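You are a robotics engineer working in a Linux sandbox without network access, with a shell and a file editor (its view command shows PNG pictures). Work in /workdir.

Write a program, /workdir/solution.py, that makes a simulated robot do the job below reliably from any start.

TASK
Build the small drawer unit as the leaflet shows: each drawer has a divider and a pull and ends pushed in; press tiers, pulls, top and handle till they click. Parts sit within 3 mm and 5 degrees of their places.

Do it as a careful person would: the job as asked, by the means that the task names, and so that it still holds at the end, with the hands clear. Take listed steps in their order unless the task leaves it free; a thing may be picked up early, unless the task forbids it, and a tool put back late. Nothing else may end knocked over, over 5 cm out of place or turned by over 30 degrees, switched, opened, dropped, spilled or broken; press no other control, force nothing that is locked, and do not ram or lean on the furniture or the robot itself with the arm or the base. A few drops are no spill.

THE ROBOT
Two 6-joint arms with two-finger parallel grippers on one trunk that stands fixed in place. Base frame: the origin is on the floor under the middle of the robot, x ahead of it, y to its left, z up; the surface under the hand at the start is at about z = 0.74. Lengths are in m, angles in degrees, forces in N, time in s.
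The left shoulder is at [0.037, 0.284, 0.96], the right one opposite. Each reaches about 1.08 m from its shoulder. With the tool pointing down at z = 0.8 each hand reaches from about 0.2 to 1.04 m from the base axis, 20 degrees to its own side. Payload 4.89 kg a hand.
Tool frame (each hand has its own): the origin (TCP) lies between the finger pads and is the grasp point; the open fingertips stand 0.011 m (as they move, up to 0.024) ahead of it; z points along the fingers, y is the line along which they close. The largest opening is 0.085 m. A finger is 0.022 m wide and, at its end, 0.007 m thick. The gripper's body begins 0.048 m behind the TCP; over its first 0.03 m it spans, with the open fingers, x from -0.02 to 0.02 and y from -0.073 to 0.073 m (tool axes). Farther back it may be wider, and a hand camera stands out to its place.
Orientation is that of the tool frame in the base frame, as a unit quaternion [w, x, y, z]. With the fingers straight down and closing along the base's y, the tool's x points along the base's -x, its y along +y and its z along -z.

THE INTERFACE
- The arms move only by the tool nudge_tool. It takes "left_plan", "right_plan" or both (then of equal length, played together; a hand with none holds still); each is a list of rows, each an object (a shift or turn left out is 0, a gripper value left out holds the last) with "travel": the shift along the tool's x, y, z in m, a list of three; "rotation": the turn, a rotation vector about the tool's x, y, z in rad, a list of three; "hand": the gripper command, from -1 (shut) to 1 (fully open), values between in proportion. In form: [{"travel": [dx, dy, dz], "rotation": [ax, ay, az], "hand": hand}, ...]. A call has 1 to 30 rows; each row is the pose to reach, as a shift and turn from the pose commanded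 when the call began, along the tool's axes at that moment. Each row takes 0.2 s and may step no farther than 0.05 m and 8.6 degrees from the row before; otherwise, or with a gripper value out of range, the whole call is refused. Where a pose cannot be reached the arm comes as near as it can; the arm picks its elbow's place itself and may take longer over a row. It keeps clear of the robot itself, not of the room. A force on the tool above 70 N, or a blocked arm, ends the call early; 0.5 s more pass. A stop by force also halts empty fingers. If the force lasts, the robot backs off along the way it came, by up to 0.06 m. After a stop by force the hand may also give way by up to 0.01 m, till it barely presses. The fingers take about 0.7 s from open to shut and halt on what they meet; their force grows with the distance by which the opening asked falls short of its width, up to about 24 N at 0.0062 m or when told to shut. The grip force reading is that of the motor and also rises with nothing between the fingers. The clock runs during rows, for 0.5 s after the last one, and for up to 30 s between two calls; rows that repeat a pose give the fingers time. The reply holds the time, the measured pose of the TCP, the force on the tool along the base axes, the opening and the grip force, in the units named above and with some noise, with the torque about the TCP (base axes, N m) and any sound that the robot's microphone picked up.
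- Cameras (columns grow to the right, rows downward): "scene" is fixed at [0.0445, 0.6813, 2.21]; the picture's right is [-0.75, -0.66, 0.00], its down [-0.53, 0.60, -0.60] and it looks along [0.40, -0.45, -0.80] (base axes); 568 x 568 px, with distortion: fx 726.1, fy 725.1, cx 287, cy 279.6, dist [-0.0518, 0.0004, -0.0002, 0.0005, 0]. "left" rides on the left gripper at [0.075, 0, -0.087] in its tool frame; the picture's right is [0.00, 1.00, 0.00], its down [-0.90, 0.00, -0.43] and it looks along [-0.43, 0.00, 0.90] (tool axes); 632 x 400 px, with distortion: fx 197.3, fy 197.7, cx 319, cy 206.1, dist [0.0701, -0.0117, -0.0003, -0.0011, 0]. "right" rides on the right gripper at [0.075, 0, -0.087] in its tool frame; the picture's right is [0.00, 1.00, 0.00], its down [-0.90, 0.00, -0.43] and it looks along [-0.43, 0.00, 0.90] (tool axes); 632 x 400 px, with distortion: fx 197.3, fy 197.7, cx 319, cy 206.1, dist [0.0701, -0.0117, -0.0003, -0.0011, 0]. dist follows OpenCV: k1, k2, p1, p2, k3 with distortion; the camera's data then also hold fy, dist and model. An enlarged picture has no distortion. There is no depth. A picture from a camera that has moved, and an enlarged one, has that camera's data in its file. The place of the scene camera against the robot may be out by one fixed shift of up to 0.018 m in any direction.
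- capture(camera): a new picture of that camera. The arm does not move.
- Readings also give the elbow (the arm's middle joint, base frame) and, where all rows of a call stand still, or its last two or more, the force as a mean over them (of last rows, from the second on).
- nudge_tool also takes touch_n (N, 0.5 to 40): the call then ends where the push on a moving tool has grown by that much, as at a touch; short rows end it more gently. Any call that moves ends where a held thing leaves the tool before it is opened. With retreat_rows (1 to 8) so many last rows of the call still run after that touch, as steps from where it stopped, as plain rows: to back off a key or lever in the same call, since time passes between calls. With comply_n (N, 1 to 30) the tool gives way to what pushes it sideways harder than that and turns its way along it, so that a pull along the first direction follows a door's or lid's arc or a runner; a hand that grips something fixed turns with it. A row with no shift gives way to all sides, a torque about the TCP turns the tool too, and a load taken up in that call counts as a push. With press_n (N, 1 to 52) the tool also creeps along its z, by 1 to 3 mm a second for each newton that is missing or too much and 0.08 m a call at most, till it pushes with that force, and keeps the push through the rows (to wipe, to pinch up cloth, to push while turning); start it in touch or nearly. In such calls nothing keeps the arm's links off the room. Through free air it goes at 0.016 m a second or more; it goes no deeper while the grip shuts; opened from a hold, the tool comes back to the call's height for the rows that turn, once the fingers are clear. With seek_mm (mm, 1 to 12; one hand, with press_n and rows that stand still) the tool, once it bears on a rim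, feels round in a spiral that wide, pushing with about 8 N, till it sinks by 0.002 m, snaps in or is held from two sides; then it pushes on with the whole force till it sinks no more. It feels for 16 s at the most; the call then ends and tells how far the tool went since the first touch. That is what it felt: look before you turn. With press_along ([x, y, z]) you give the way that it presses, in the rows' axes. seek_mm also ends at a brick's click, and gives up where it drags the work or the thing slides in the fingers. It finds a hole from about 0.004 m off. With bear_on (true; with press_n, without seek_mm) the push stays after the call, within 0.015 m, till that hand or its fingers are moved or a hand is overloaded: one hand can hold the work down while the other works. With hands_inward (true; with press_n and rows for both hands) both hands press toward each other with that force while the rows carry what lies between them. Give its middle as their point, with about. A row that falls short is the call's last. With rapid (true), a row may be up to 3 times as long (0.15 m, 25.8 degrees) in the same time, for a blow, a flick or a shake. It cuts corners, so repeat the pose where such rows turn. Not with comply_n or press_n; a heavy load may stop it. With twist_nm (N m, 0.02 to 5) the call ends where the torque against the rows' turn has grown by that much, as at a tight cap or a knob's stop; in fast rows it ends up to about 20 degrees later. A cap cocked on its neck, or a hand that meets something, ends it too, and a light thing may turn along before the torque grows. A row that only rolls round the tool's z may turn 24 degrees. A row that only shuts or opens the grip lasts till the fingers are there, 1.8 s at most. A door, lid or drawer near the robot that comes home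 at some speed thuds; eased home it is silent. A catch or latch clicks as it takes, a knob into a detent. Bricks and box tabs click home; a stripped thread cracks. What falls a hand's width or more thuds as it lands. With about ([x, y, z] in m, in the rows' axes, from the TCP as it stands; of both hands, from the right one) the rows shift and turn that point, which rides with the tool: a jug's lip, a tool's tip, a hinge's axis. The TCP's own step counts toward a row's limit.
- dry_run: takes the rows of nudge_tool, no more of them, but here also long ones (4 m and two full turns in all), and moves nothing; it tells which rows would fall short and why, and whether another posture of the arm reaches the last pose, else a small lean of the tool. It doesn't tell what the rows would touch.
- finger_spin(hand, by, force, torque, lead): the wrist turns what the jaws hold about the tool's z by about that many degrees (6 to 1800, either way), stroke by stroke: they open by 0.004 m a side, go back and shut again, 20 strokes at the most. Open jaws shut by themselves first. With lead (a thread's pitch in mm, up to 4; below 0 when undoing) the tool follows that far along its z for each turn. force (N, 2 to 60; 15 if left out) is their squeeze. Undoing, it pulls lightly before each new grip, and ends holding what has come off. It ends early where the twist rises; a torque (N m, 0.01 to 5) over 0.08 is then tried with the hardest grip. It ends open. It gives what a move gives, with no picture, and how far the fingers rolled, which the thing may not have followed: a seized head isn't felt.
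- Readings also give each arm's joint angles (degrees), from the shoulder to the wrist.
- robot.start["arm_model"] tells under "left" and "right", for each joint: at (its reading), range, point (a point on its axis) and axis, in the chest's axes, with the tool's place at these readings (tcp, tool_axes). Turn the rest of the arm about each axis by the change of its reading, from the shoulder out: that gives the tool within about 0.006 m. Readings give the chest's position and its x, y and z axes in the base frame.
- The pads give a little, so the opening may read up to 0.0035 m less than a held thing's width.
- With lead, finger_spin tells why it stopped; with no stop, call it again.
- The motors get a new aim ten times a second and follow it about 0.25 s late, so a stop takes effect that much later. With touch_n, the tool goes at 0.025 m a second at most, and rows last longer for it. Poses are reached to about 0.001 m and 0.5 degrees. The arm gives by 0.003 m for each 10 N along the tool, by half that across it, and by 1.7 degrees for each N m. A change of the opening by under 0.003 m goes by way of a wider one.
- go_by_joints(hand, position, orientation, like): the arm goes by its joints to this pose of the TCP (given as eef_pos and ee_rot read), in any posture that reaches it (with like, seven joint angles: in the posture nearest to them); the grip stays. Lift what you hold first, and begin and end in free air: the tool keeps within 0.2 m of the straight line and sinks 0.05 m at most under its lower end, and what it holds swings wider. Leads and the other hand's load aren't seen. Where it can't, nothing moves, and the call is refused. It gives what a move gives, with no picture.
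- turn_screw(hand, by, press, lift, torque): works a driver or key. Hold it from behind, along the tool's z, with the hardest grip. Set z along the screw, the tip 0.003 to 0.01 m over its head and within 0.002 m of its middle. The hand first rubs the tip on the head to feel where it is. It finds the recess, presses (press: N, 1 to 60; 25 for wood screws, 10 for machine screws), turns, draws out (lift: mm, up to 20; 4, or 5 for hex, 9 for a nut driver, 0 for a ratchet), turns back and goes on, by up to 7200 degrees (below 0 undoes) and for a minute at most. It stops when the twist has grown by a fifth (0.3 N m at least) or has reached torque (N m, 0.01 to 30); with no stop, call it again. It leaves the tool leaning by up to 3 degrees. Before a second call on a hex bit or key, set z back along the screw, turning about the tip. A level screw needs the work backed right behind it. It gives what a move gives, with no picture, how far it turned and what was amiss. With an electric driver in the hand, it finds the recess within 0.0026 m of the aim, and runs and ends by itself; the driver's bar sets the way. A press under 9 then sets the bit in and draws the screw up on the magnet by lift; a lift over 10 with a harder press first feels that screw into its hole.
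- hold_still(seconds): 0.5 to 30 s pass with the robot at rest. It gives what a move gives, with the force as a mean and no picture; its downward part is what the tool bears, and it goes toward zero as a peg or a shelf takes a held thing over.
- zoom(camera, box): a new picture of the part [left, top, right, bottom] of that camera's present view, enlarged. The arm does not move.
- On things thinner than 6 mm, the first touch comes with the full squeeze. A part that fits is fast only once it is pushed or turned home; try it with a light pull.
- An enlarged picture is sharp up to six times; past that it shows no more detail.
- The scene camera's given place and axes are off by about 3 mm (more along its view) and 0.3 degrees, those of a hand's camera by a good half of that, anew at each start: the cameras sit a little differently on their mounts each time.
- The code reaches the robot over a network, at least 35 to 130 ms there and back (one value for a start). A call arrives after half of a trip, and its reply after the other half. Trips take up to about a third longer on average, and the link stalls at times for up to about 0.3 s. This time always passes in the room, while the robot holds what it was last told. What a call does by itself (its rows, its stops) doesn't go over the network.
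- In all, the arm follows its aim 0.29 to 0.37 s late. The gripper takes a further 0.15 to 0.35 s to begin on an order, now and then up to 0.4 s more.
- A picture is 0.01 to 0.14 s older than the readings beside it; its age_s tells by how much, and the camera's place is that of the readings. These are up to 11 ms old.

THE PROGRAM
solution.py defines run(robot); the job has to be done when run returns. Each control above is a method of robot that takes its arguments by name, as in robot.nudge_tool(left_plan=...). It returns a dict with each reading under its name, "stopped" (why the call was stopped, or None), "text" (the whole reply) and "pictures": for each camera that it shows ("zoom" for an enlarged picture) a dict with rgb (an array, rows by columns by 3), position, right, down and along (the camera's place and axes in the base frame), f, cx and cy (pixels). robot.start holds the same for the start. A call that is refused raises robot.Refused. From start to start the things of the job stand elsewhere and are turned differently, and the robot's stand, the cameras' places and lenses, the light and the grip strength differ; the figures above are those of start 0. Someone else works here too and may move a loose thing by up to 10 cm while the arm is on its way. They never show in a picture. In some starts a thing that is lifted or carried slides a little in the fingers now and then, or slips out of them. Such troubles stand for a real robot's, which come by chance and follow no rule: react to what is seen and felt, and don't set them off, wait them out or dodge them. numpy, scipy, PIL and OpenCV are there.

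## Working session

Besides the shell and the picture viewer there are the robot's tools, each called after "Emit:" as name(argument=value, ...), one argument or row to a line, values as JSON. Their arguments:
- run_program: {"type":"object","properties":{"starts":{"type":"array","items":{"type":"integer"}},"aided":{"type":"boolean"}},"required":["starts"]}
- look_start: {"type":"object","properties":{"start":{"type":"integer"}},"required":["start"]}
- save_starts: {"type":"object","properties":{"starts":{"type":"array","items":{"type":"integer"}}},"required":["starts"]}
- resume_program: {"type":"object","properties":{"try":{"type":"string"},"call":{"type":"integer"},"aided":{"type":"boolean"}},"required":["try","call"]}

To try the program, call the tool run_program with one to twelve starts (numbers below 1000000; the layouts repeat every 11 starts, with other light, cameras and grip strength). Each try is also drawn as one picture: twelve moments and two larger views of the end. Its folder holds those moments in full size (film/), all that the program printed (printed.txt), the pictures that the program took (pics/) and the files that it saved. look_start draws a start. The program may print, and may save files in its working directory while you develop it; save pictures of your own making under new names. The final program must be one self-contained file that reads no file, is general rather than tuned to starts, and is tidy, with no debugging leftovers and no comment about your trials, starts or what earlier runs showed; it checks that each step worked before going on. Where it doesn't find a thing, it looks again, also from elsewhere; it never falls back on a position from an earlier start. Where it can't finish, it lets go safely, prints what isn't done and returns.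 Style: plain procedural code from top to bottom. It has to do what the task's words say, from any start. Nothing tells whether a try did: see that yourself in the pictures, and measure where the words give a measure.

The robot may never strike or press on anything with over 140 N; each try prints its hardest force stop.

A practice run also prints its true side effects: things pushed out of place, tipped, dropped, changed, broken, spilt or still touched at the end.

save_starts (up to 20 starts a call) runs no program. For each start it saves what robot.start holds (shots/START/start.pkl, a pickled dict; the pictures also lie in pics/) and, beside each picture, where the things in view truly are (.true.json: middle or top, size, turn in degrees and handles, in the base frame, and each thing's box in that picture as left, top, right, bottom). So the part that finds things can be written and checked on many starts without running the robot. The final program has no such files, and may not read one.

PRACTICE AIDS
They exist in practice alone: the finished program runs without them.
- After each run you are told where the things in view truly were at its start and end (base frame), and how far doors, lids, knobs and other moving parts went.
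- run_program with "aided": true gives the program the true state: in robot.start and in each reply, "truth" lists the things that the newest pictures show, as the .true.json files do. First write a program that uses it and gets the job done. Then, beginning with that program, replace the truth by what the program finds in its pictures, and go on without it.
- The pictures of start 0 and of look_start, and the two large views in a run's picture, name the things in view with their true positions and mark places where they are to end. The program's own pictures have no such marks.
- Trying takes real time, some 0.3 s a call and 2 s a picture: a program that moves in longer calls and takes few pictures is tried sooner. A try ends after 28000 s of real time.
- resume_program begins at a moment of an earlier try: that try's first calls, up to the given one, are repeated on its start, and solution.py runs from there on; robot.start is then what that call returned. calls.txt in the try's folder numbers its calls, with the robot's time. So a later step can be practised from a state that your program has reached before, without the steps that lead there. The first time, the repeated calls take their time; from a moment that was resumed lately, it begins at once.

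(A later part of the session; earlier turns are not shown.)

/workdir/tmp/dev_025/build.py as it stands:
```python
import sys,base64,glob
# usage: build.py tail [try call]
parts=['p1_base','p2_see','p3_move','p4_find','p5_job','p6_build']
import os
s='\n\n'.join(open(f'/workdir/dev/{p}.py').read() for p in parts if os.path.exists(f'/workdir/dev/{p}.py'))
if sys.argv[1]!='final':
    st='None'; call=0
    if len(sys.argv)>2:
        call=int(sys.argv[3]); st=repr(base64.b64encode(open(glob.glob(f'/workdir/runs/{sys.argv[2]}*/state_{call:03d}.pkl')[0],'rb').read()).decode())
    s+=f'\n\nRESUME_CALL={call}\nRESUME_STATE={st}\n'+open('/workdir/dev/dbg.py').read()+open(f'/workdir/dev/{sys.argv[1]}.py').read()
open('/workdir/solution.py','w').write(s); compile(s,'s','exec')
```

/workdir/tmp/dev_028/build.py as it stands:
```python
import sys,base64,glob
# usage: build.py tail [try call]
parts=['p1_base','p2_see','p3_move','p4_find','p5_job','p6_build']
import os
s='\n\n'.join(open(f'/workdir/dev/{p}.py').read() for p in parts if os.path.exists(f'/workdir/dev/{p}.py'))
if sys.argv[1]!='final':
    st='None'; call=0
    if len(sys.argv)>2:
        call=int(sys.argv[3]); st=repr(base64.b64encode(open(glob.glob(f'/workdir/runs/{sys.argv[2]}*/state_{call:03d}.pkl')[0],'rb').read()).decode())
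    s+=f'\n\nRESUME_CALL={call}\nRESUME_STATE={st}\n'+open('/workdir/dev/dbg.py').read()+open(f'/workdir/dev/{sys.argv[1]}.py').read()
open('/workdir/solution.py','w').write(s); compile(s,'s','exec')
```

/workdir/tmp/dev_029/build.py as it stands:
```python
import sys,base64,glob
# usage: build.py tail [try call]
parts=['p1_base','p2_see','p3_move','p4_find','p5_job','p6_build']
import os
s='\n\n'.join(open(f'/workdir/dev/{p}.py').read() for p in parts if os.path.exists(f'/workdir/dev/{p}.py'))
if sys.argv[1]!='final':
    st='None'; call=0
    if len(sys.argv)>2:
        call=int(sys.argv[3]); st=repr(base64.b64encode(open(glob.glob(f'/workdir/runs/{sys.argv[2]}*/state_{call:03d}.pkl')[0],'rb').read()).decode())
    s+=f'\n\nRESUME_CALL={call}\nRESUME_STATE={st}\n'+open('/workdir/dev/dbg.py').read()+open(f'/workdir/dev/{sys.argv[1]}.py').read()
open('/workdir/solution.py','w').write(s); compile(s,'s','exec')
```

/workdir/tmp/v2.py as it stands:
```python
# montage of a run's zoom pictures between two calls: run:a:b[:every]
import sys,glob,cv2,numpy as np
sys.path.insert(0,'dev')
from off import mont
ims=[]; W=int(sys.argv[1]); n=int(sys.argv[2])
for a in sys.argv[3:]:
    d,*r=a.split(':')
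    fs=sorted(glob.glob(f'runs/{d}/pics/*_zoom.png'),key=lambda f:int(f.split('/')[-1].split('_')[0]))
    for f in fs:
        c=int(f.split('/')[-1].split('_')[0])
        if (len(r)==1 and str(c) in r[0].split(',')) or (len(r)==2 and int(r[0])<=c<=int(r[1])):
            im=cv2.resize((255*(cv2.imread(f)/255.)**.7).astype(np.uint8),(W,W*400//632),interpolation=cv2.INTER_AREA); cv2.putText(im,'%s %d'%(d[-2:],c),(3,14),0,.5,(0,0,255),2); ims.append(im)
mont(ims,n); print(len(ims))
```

View /workdir/tmp/a.png

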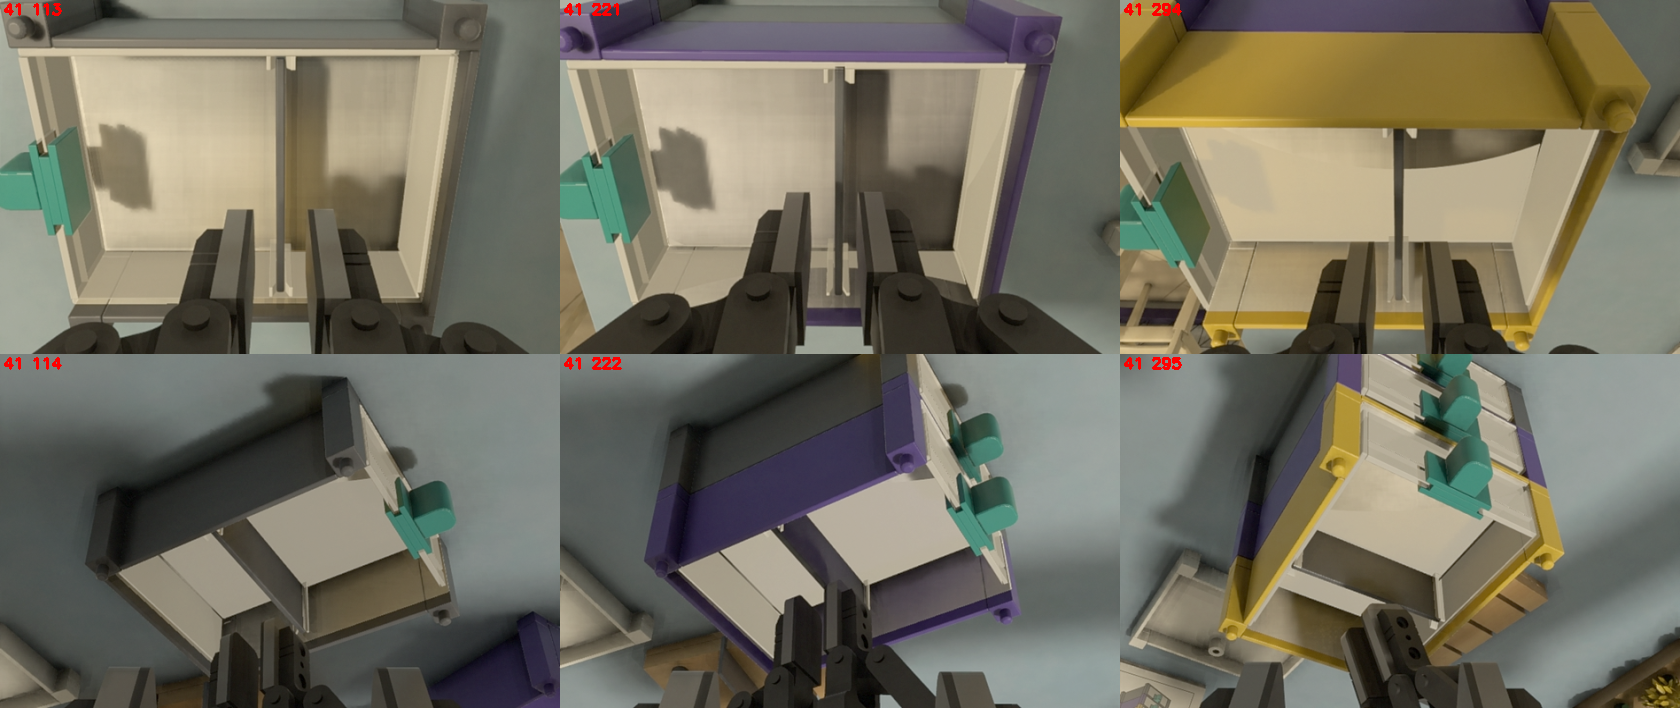

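View /workdir/tmp/b.png

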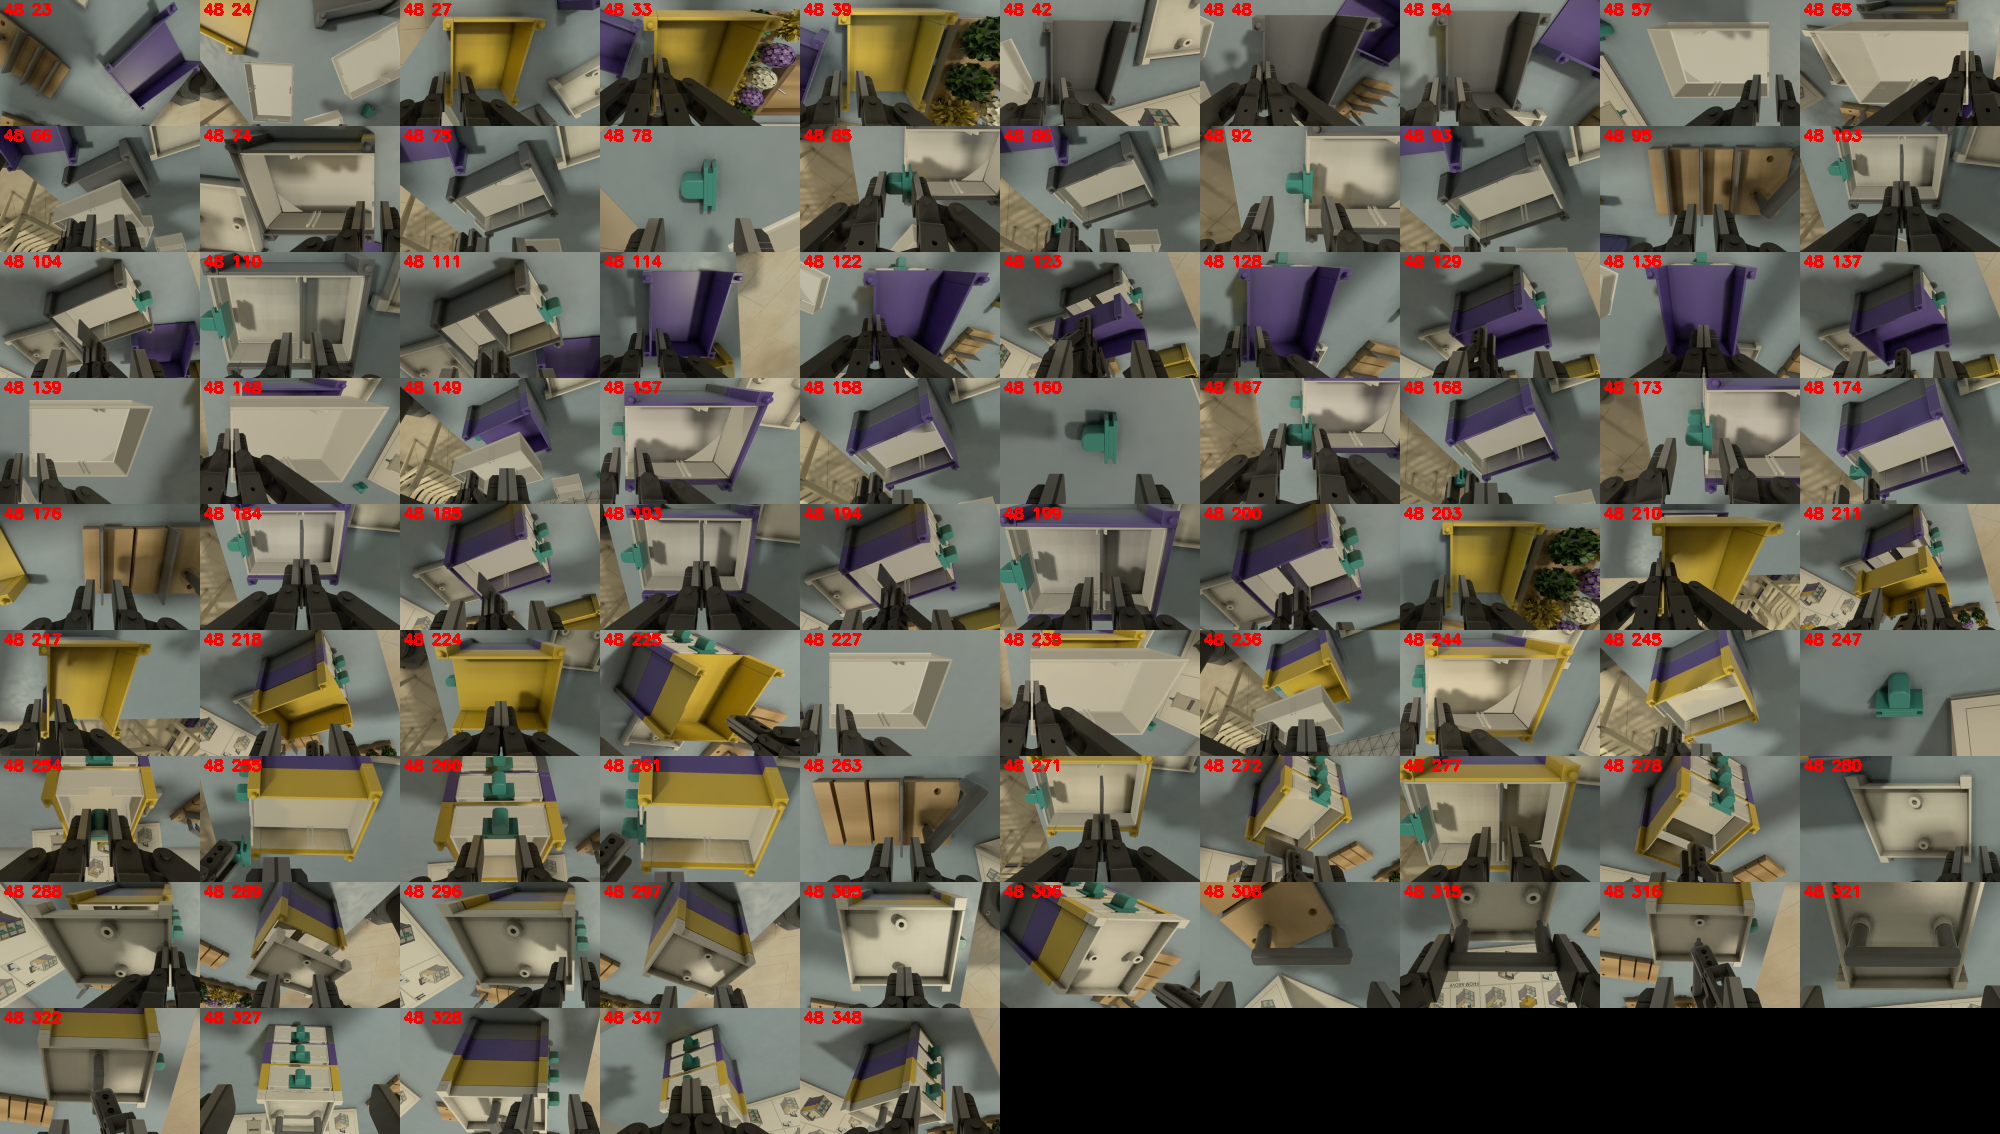

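```bash
cd /workdir && python tmp/v2.py 200 10 029_start40:22:600 && cp tmp/a.png tmp/b.png && python tmp/v2.py 500 3 029_start48:110,199,277 029_start48:111,200,278
```

```text
140
6
```

View /workdir/tmp/a.png

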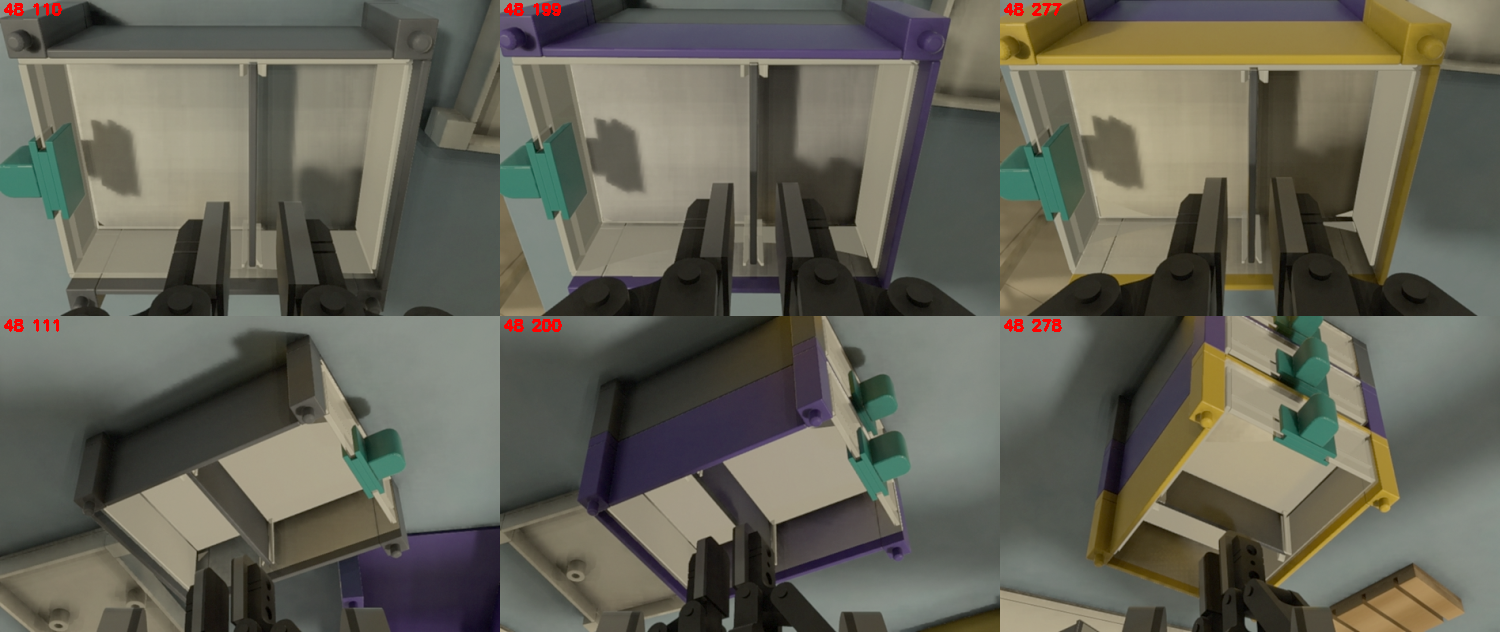

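View /workdir/tmp/b.png

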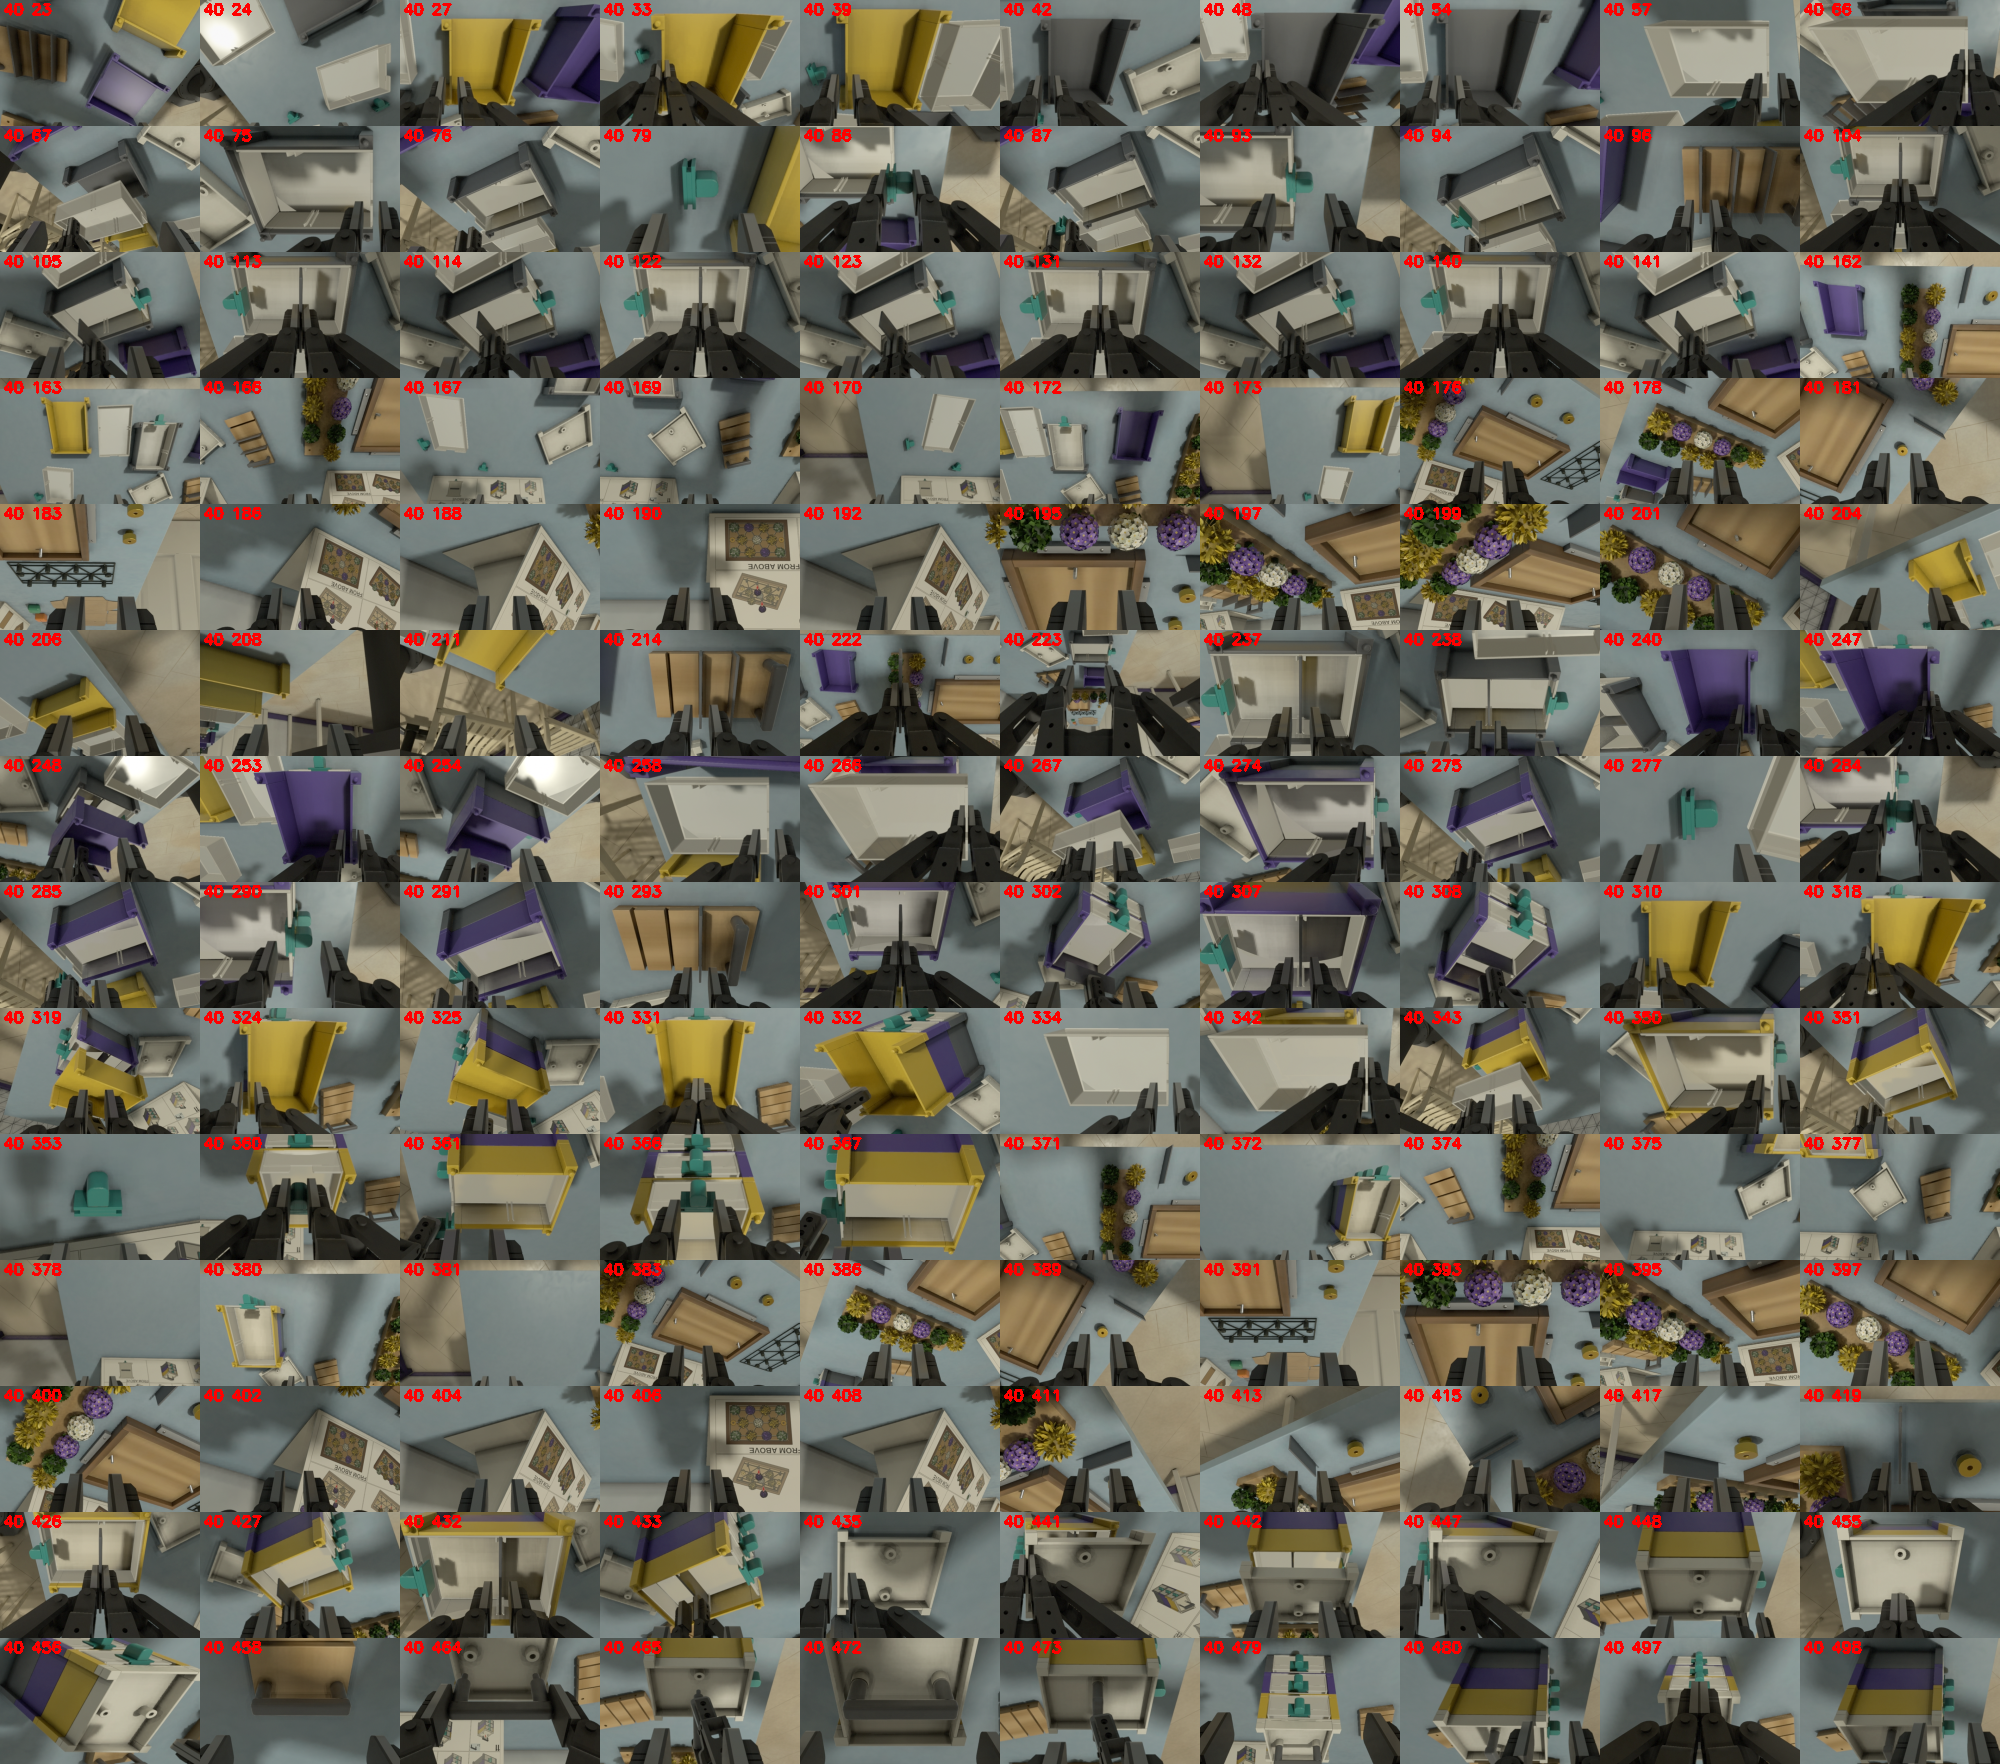

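```bash
cd /workdir && python tmp/v2.py 632 3 029_start40:96,104,105,113,114,122,140,141,162,222,223,237; sed -n '88,150p' runs/029_start40/calls.txt | tr '\n' ';'; cat runs/029_start40/pics/113_zoom.json | head -c 900; ls runs/029_start40/pics | sed -n '75,130p' | tr '\n' ' '
```

```text
12
88 211.1 s zoom;89 213.7 s nudge_tool;90 216.0 s nudge_tool;91 217.3 s nudge_tool;92 218.8 s nudge_tool;93 222.0 s nudge_tool;94 223.5 s nudge_tool;95 223.6 s zoom;96 223.6 s zoom;97 225.3 s nudge_tool;98 228.0 s nudge_tool;99 229.3 s nudge_tool;100 230.8 s nudge_tool;101 233.3 s nudge_tool;102 234.6 s nudge_tool;103 234.6 s zoom;104 234.7 s zoom;105 236.7 s nudge_tool;106 240.1 s nudge_tool;107 241.6 s nudge_tool;108 242.9 s nudge_tool;109 245.5 s nudge_tool;110 246.8 s nudge_tool;111 246.8 s zoom;112 246.9 s zoom;113 248.6 s nudge_tool;114 250.8 s nudge_tool;115 252.1 s nudge_tool;116 253.4 s nudge_tool;117 256.9 s nudge_tool;118 258.4 s nudge_tool;119 258.5 s zoom;120 258.6 s zoom;121 260.2 s nudge_tool;122 262.9 s nudge_tool;123 264.2 s nudge_tool;124 265.7 s nudge_tool;125 269.3 s nudge_tool;126 270.8 s nudge_tool;127 271.7 s nudge_tool;128 274.8 s nudge_tool;129 277.7 s nudge_tool;130 281.4 s nudge_tool;131 282.3 s nudge_tool;132 290.1 s nudge_tool;133 293.7 s nudge_tool;134 295.0 s nudge_tool;135 297.1 s nudge_tool;136 298.4 s nudge_tool;137 300.9 s nudge_tool;138 303.6 s nudge_tool;139 303.7 s zoom;140 303.7 s zoom;141 305.6 s nudge_tool;142 305.7 s zoom;143 305.8 s zoom;144 308.2 s nudge_tool;145 308.3 s zoom;146 308.3 s zoom;147 310.0 s nudge_tool;148 310.1 s zoom;149 310.1 s zoom;150 322.5 s nudge_tool;{"position": [0.7487, 0.0801, 0.9132], "right": [1.0, -0.0065, -0.0051], "down": [-0.0039, -0.9189, 0.3946], "along": [-0.0072, -0.3946, -0.9188], "f": 417.9, "cx": 316.2,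 "cy": 130.2, "age_s": 0.044}114_zoom.json 114_zoom.png 122_zoom.json 122_zoom.png 123_zoom.json 123_zoom.png 131_zoom.json 131_zoom.png 132_zoom.json 132_zoom.png 140_zoom.json 140_zoom.png 141_zoom.json 141_zoom.png 162_zoom.json 162_zoom.png 163_zoom.json 163_zoom.png 166_zoom.json 166_zoom.png 167_zoom.json 167_zoom.png 169_zoom.json 169_zoom.png 170_zoom.json 170_zoom.png 172_zoom.json 172_zoom.png 173_zoom.json 173_zoom.png 176_zoom.json 176_zoom.png 178_zoom.json 178_zoom.png 181_zoom.json 181_zoom.png 183_zoom.json 183_zoom.png 186_zoom.json 186_zoom.png 188_zoom.json 188_zoom.png 190_zoom.json 190_zoom.png 192_zoom.json 192_zoom.png 195_zoom.json 195_zoom.png 197_zoom.json 197_zoom.png 199_zoom.json 199_zoom.png 201_zoom.json 201_zoom.png 204_zoom.json 204_zoom.png 
```

View /workdir/tmp/a.png

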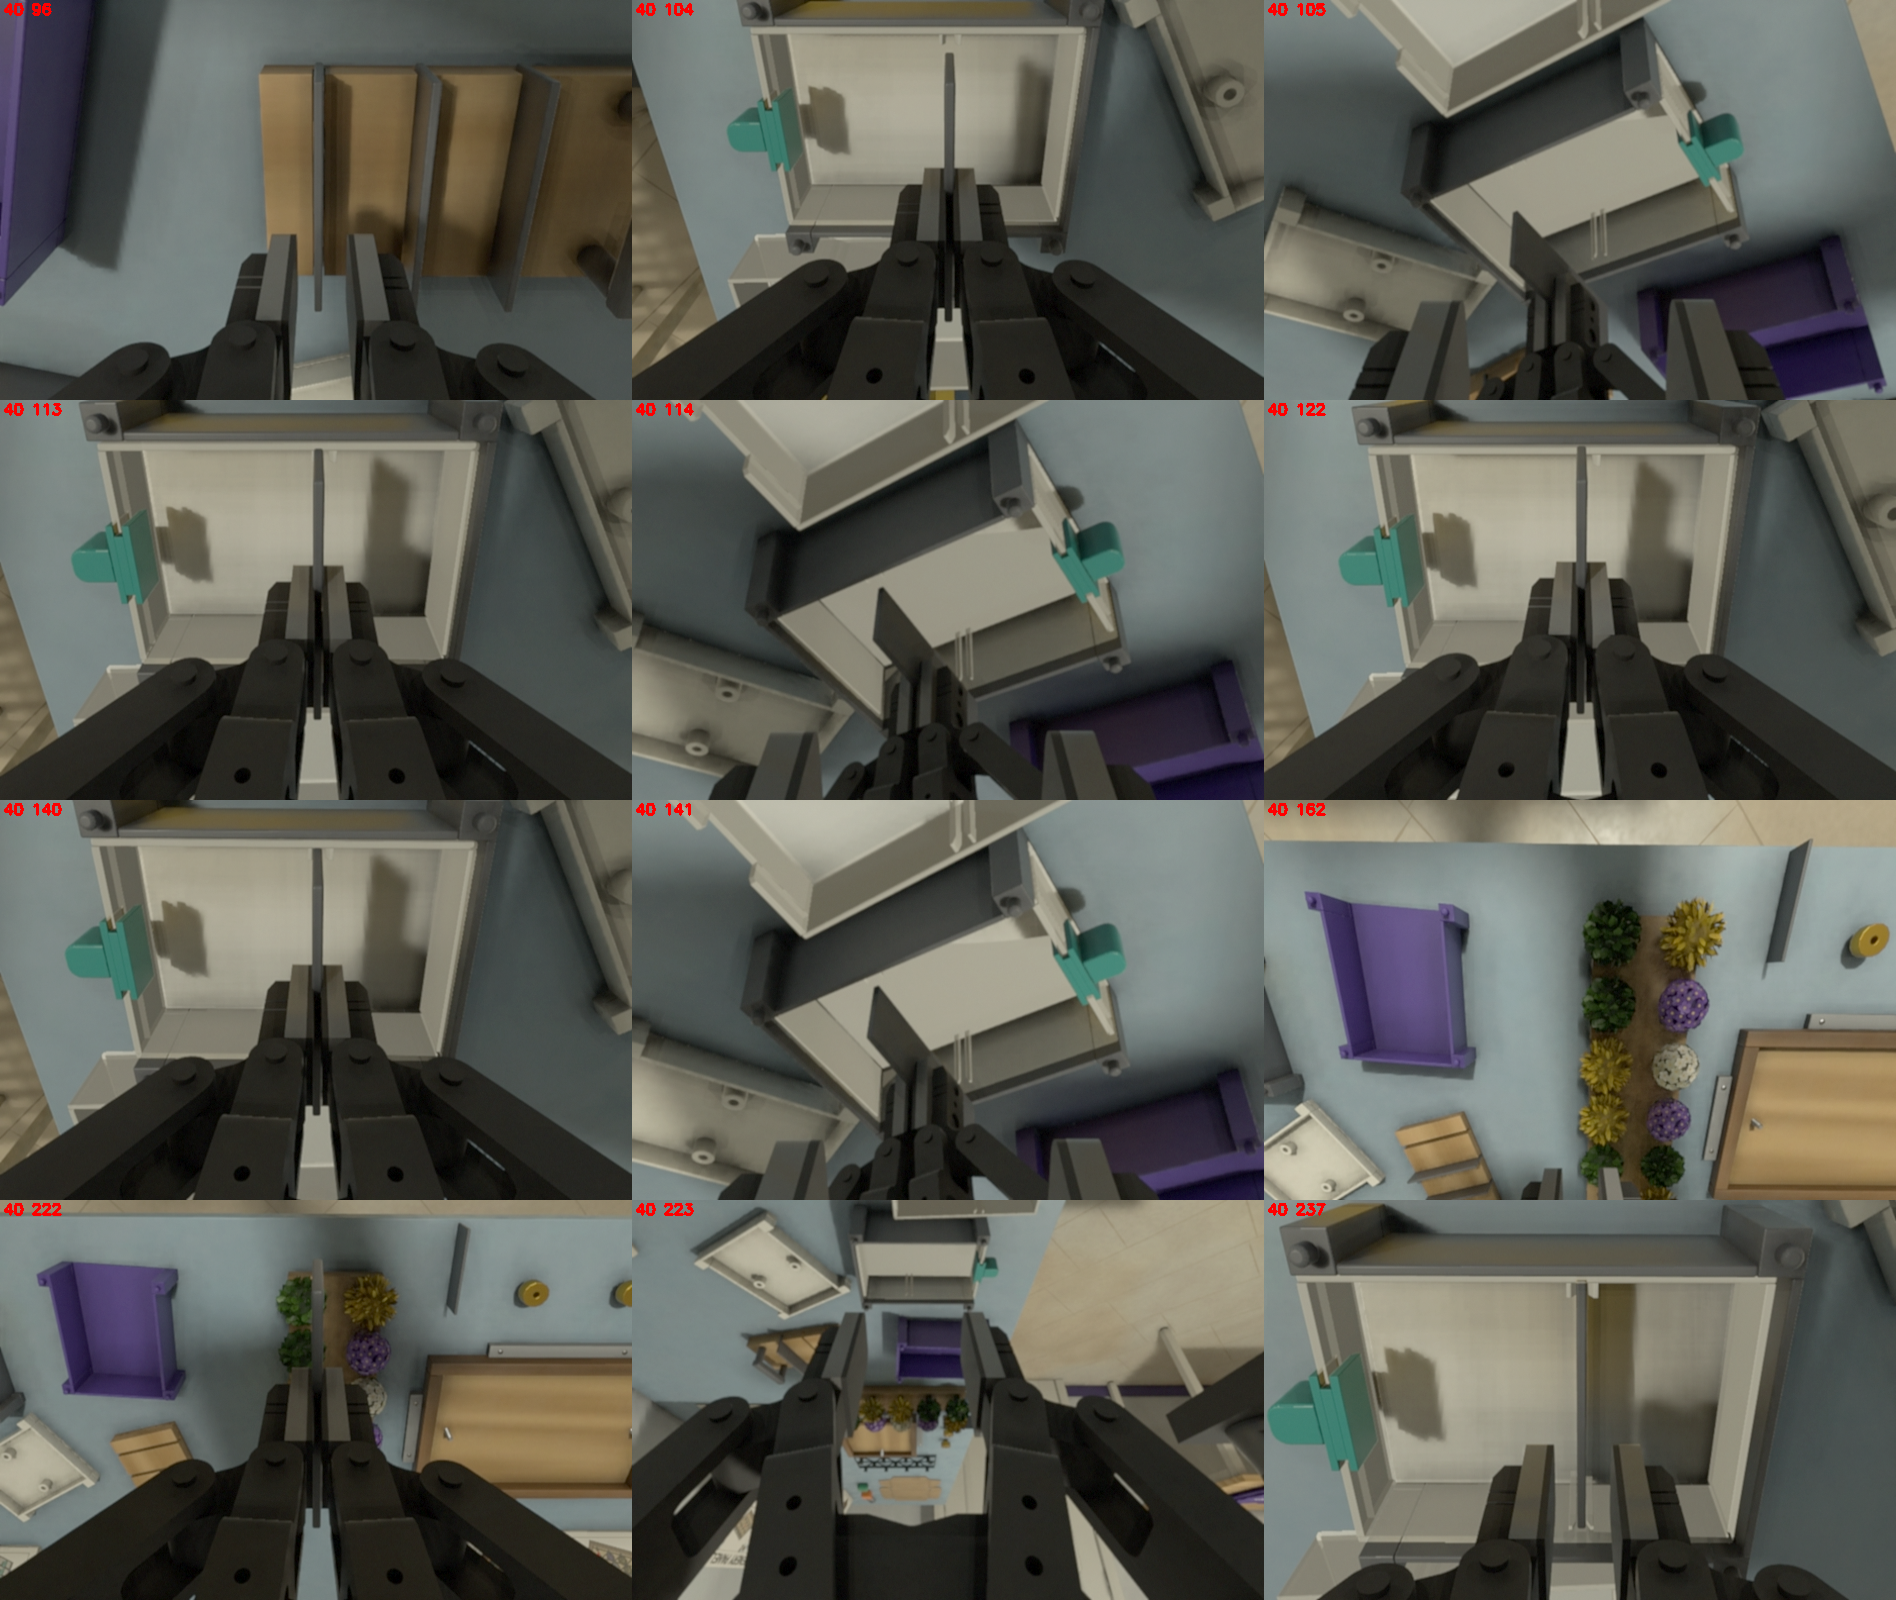

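```bash
cd /workdir && cat dev/full.py && python dev/build.py full
```

```text
_run=run
def run(robot):
    robot=Spy(robot)
    try:
        _run(robot)
    except Exception: log(traceback.format_exc()); _print('CRASH')
    log('== end real %.0f'%(time.time()-_t0))
```

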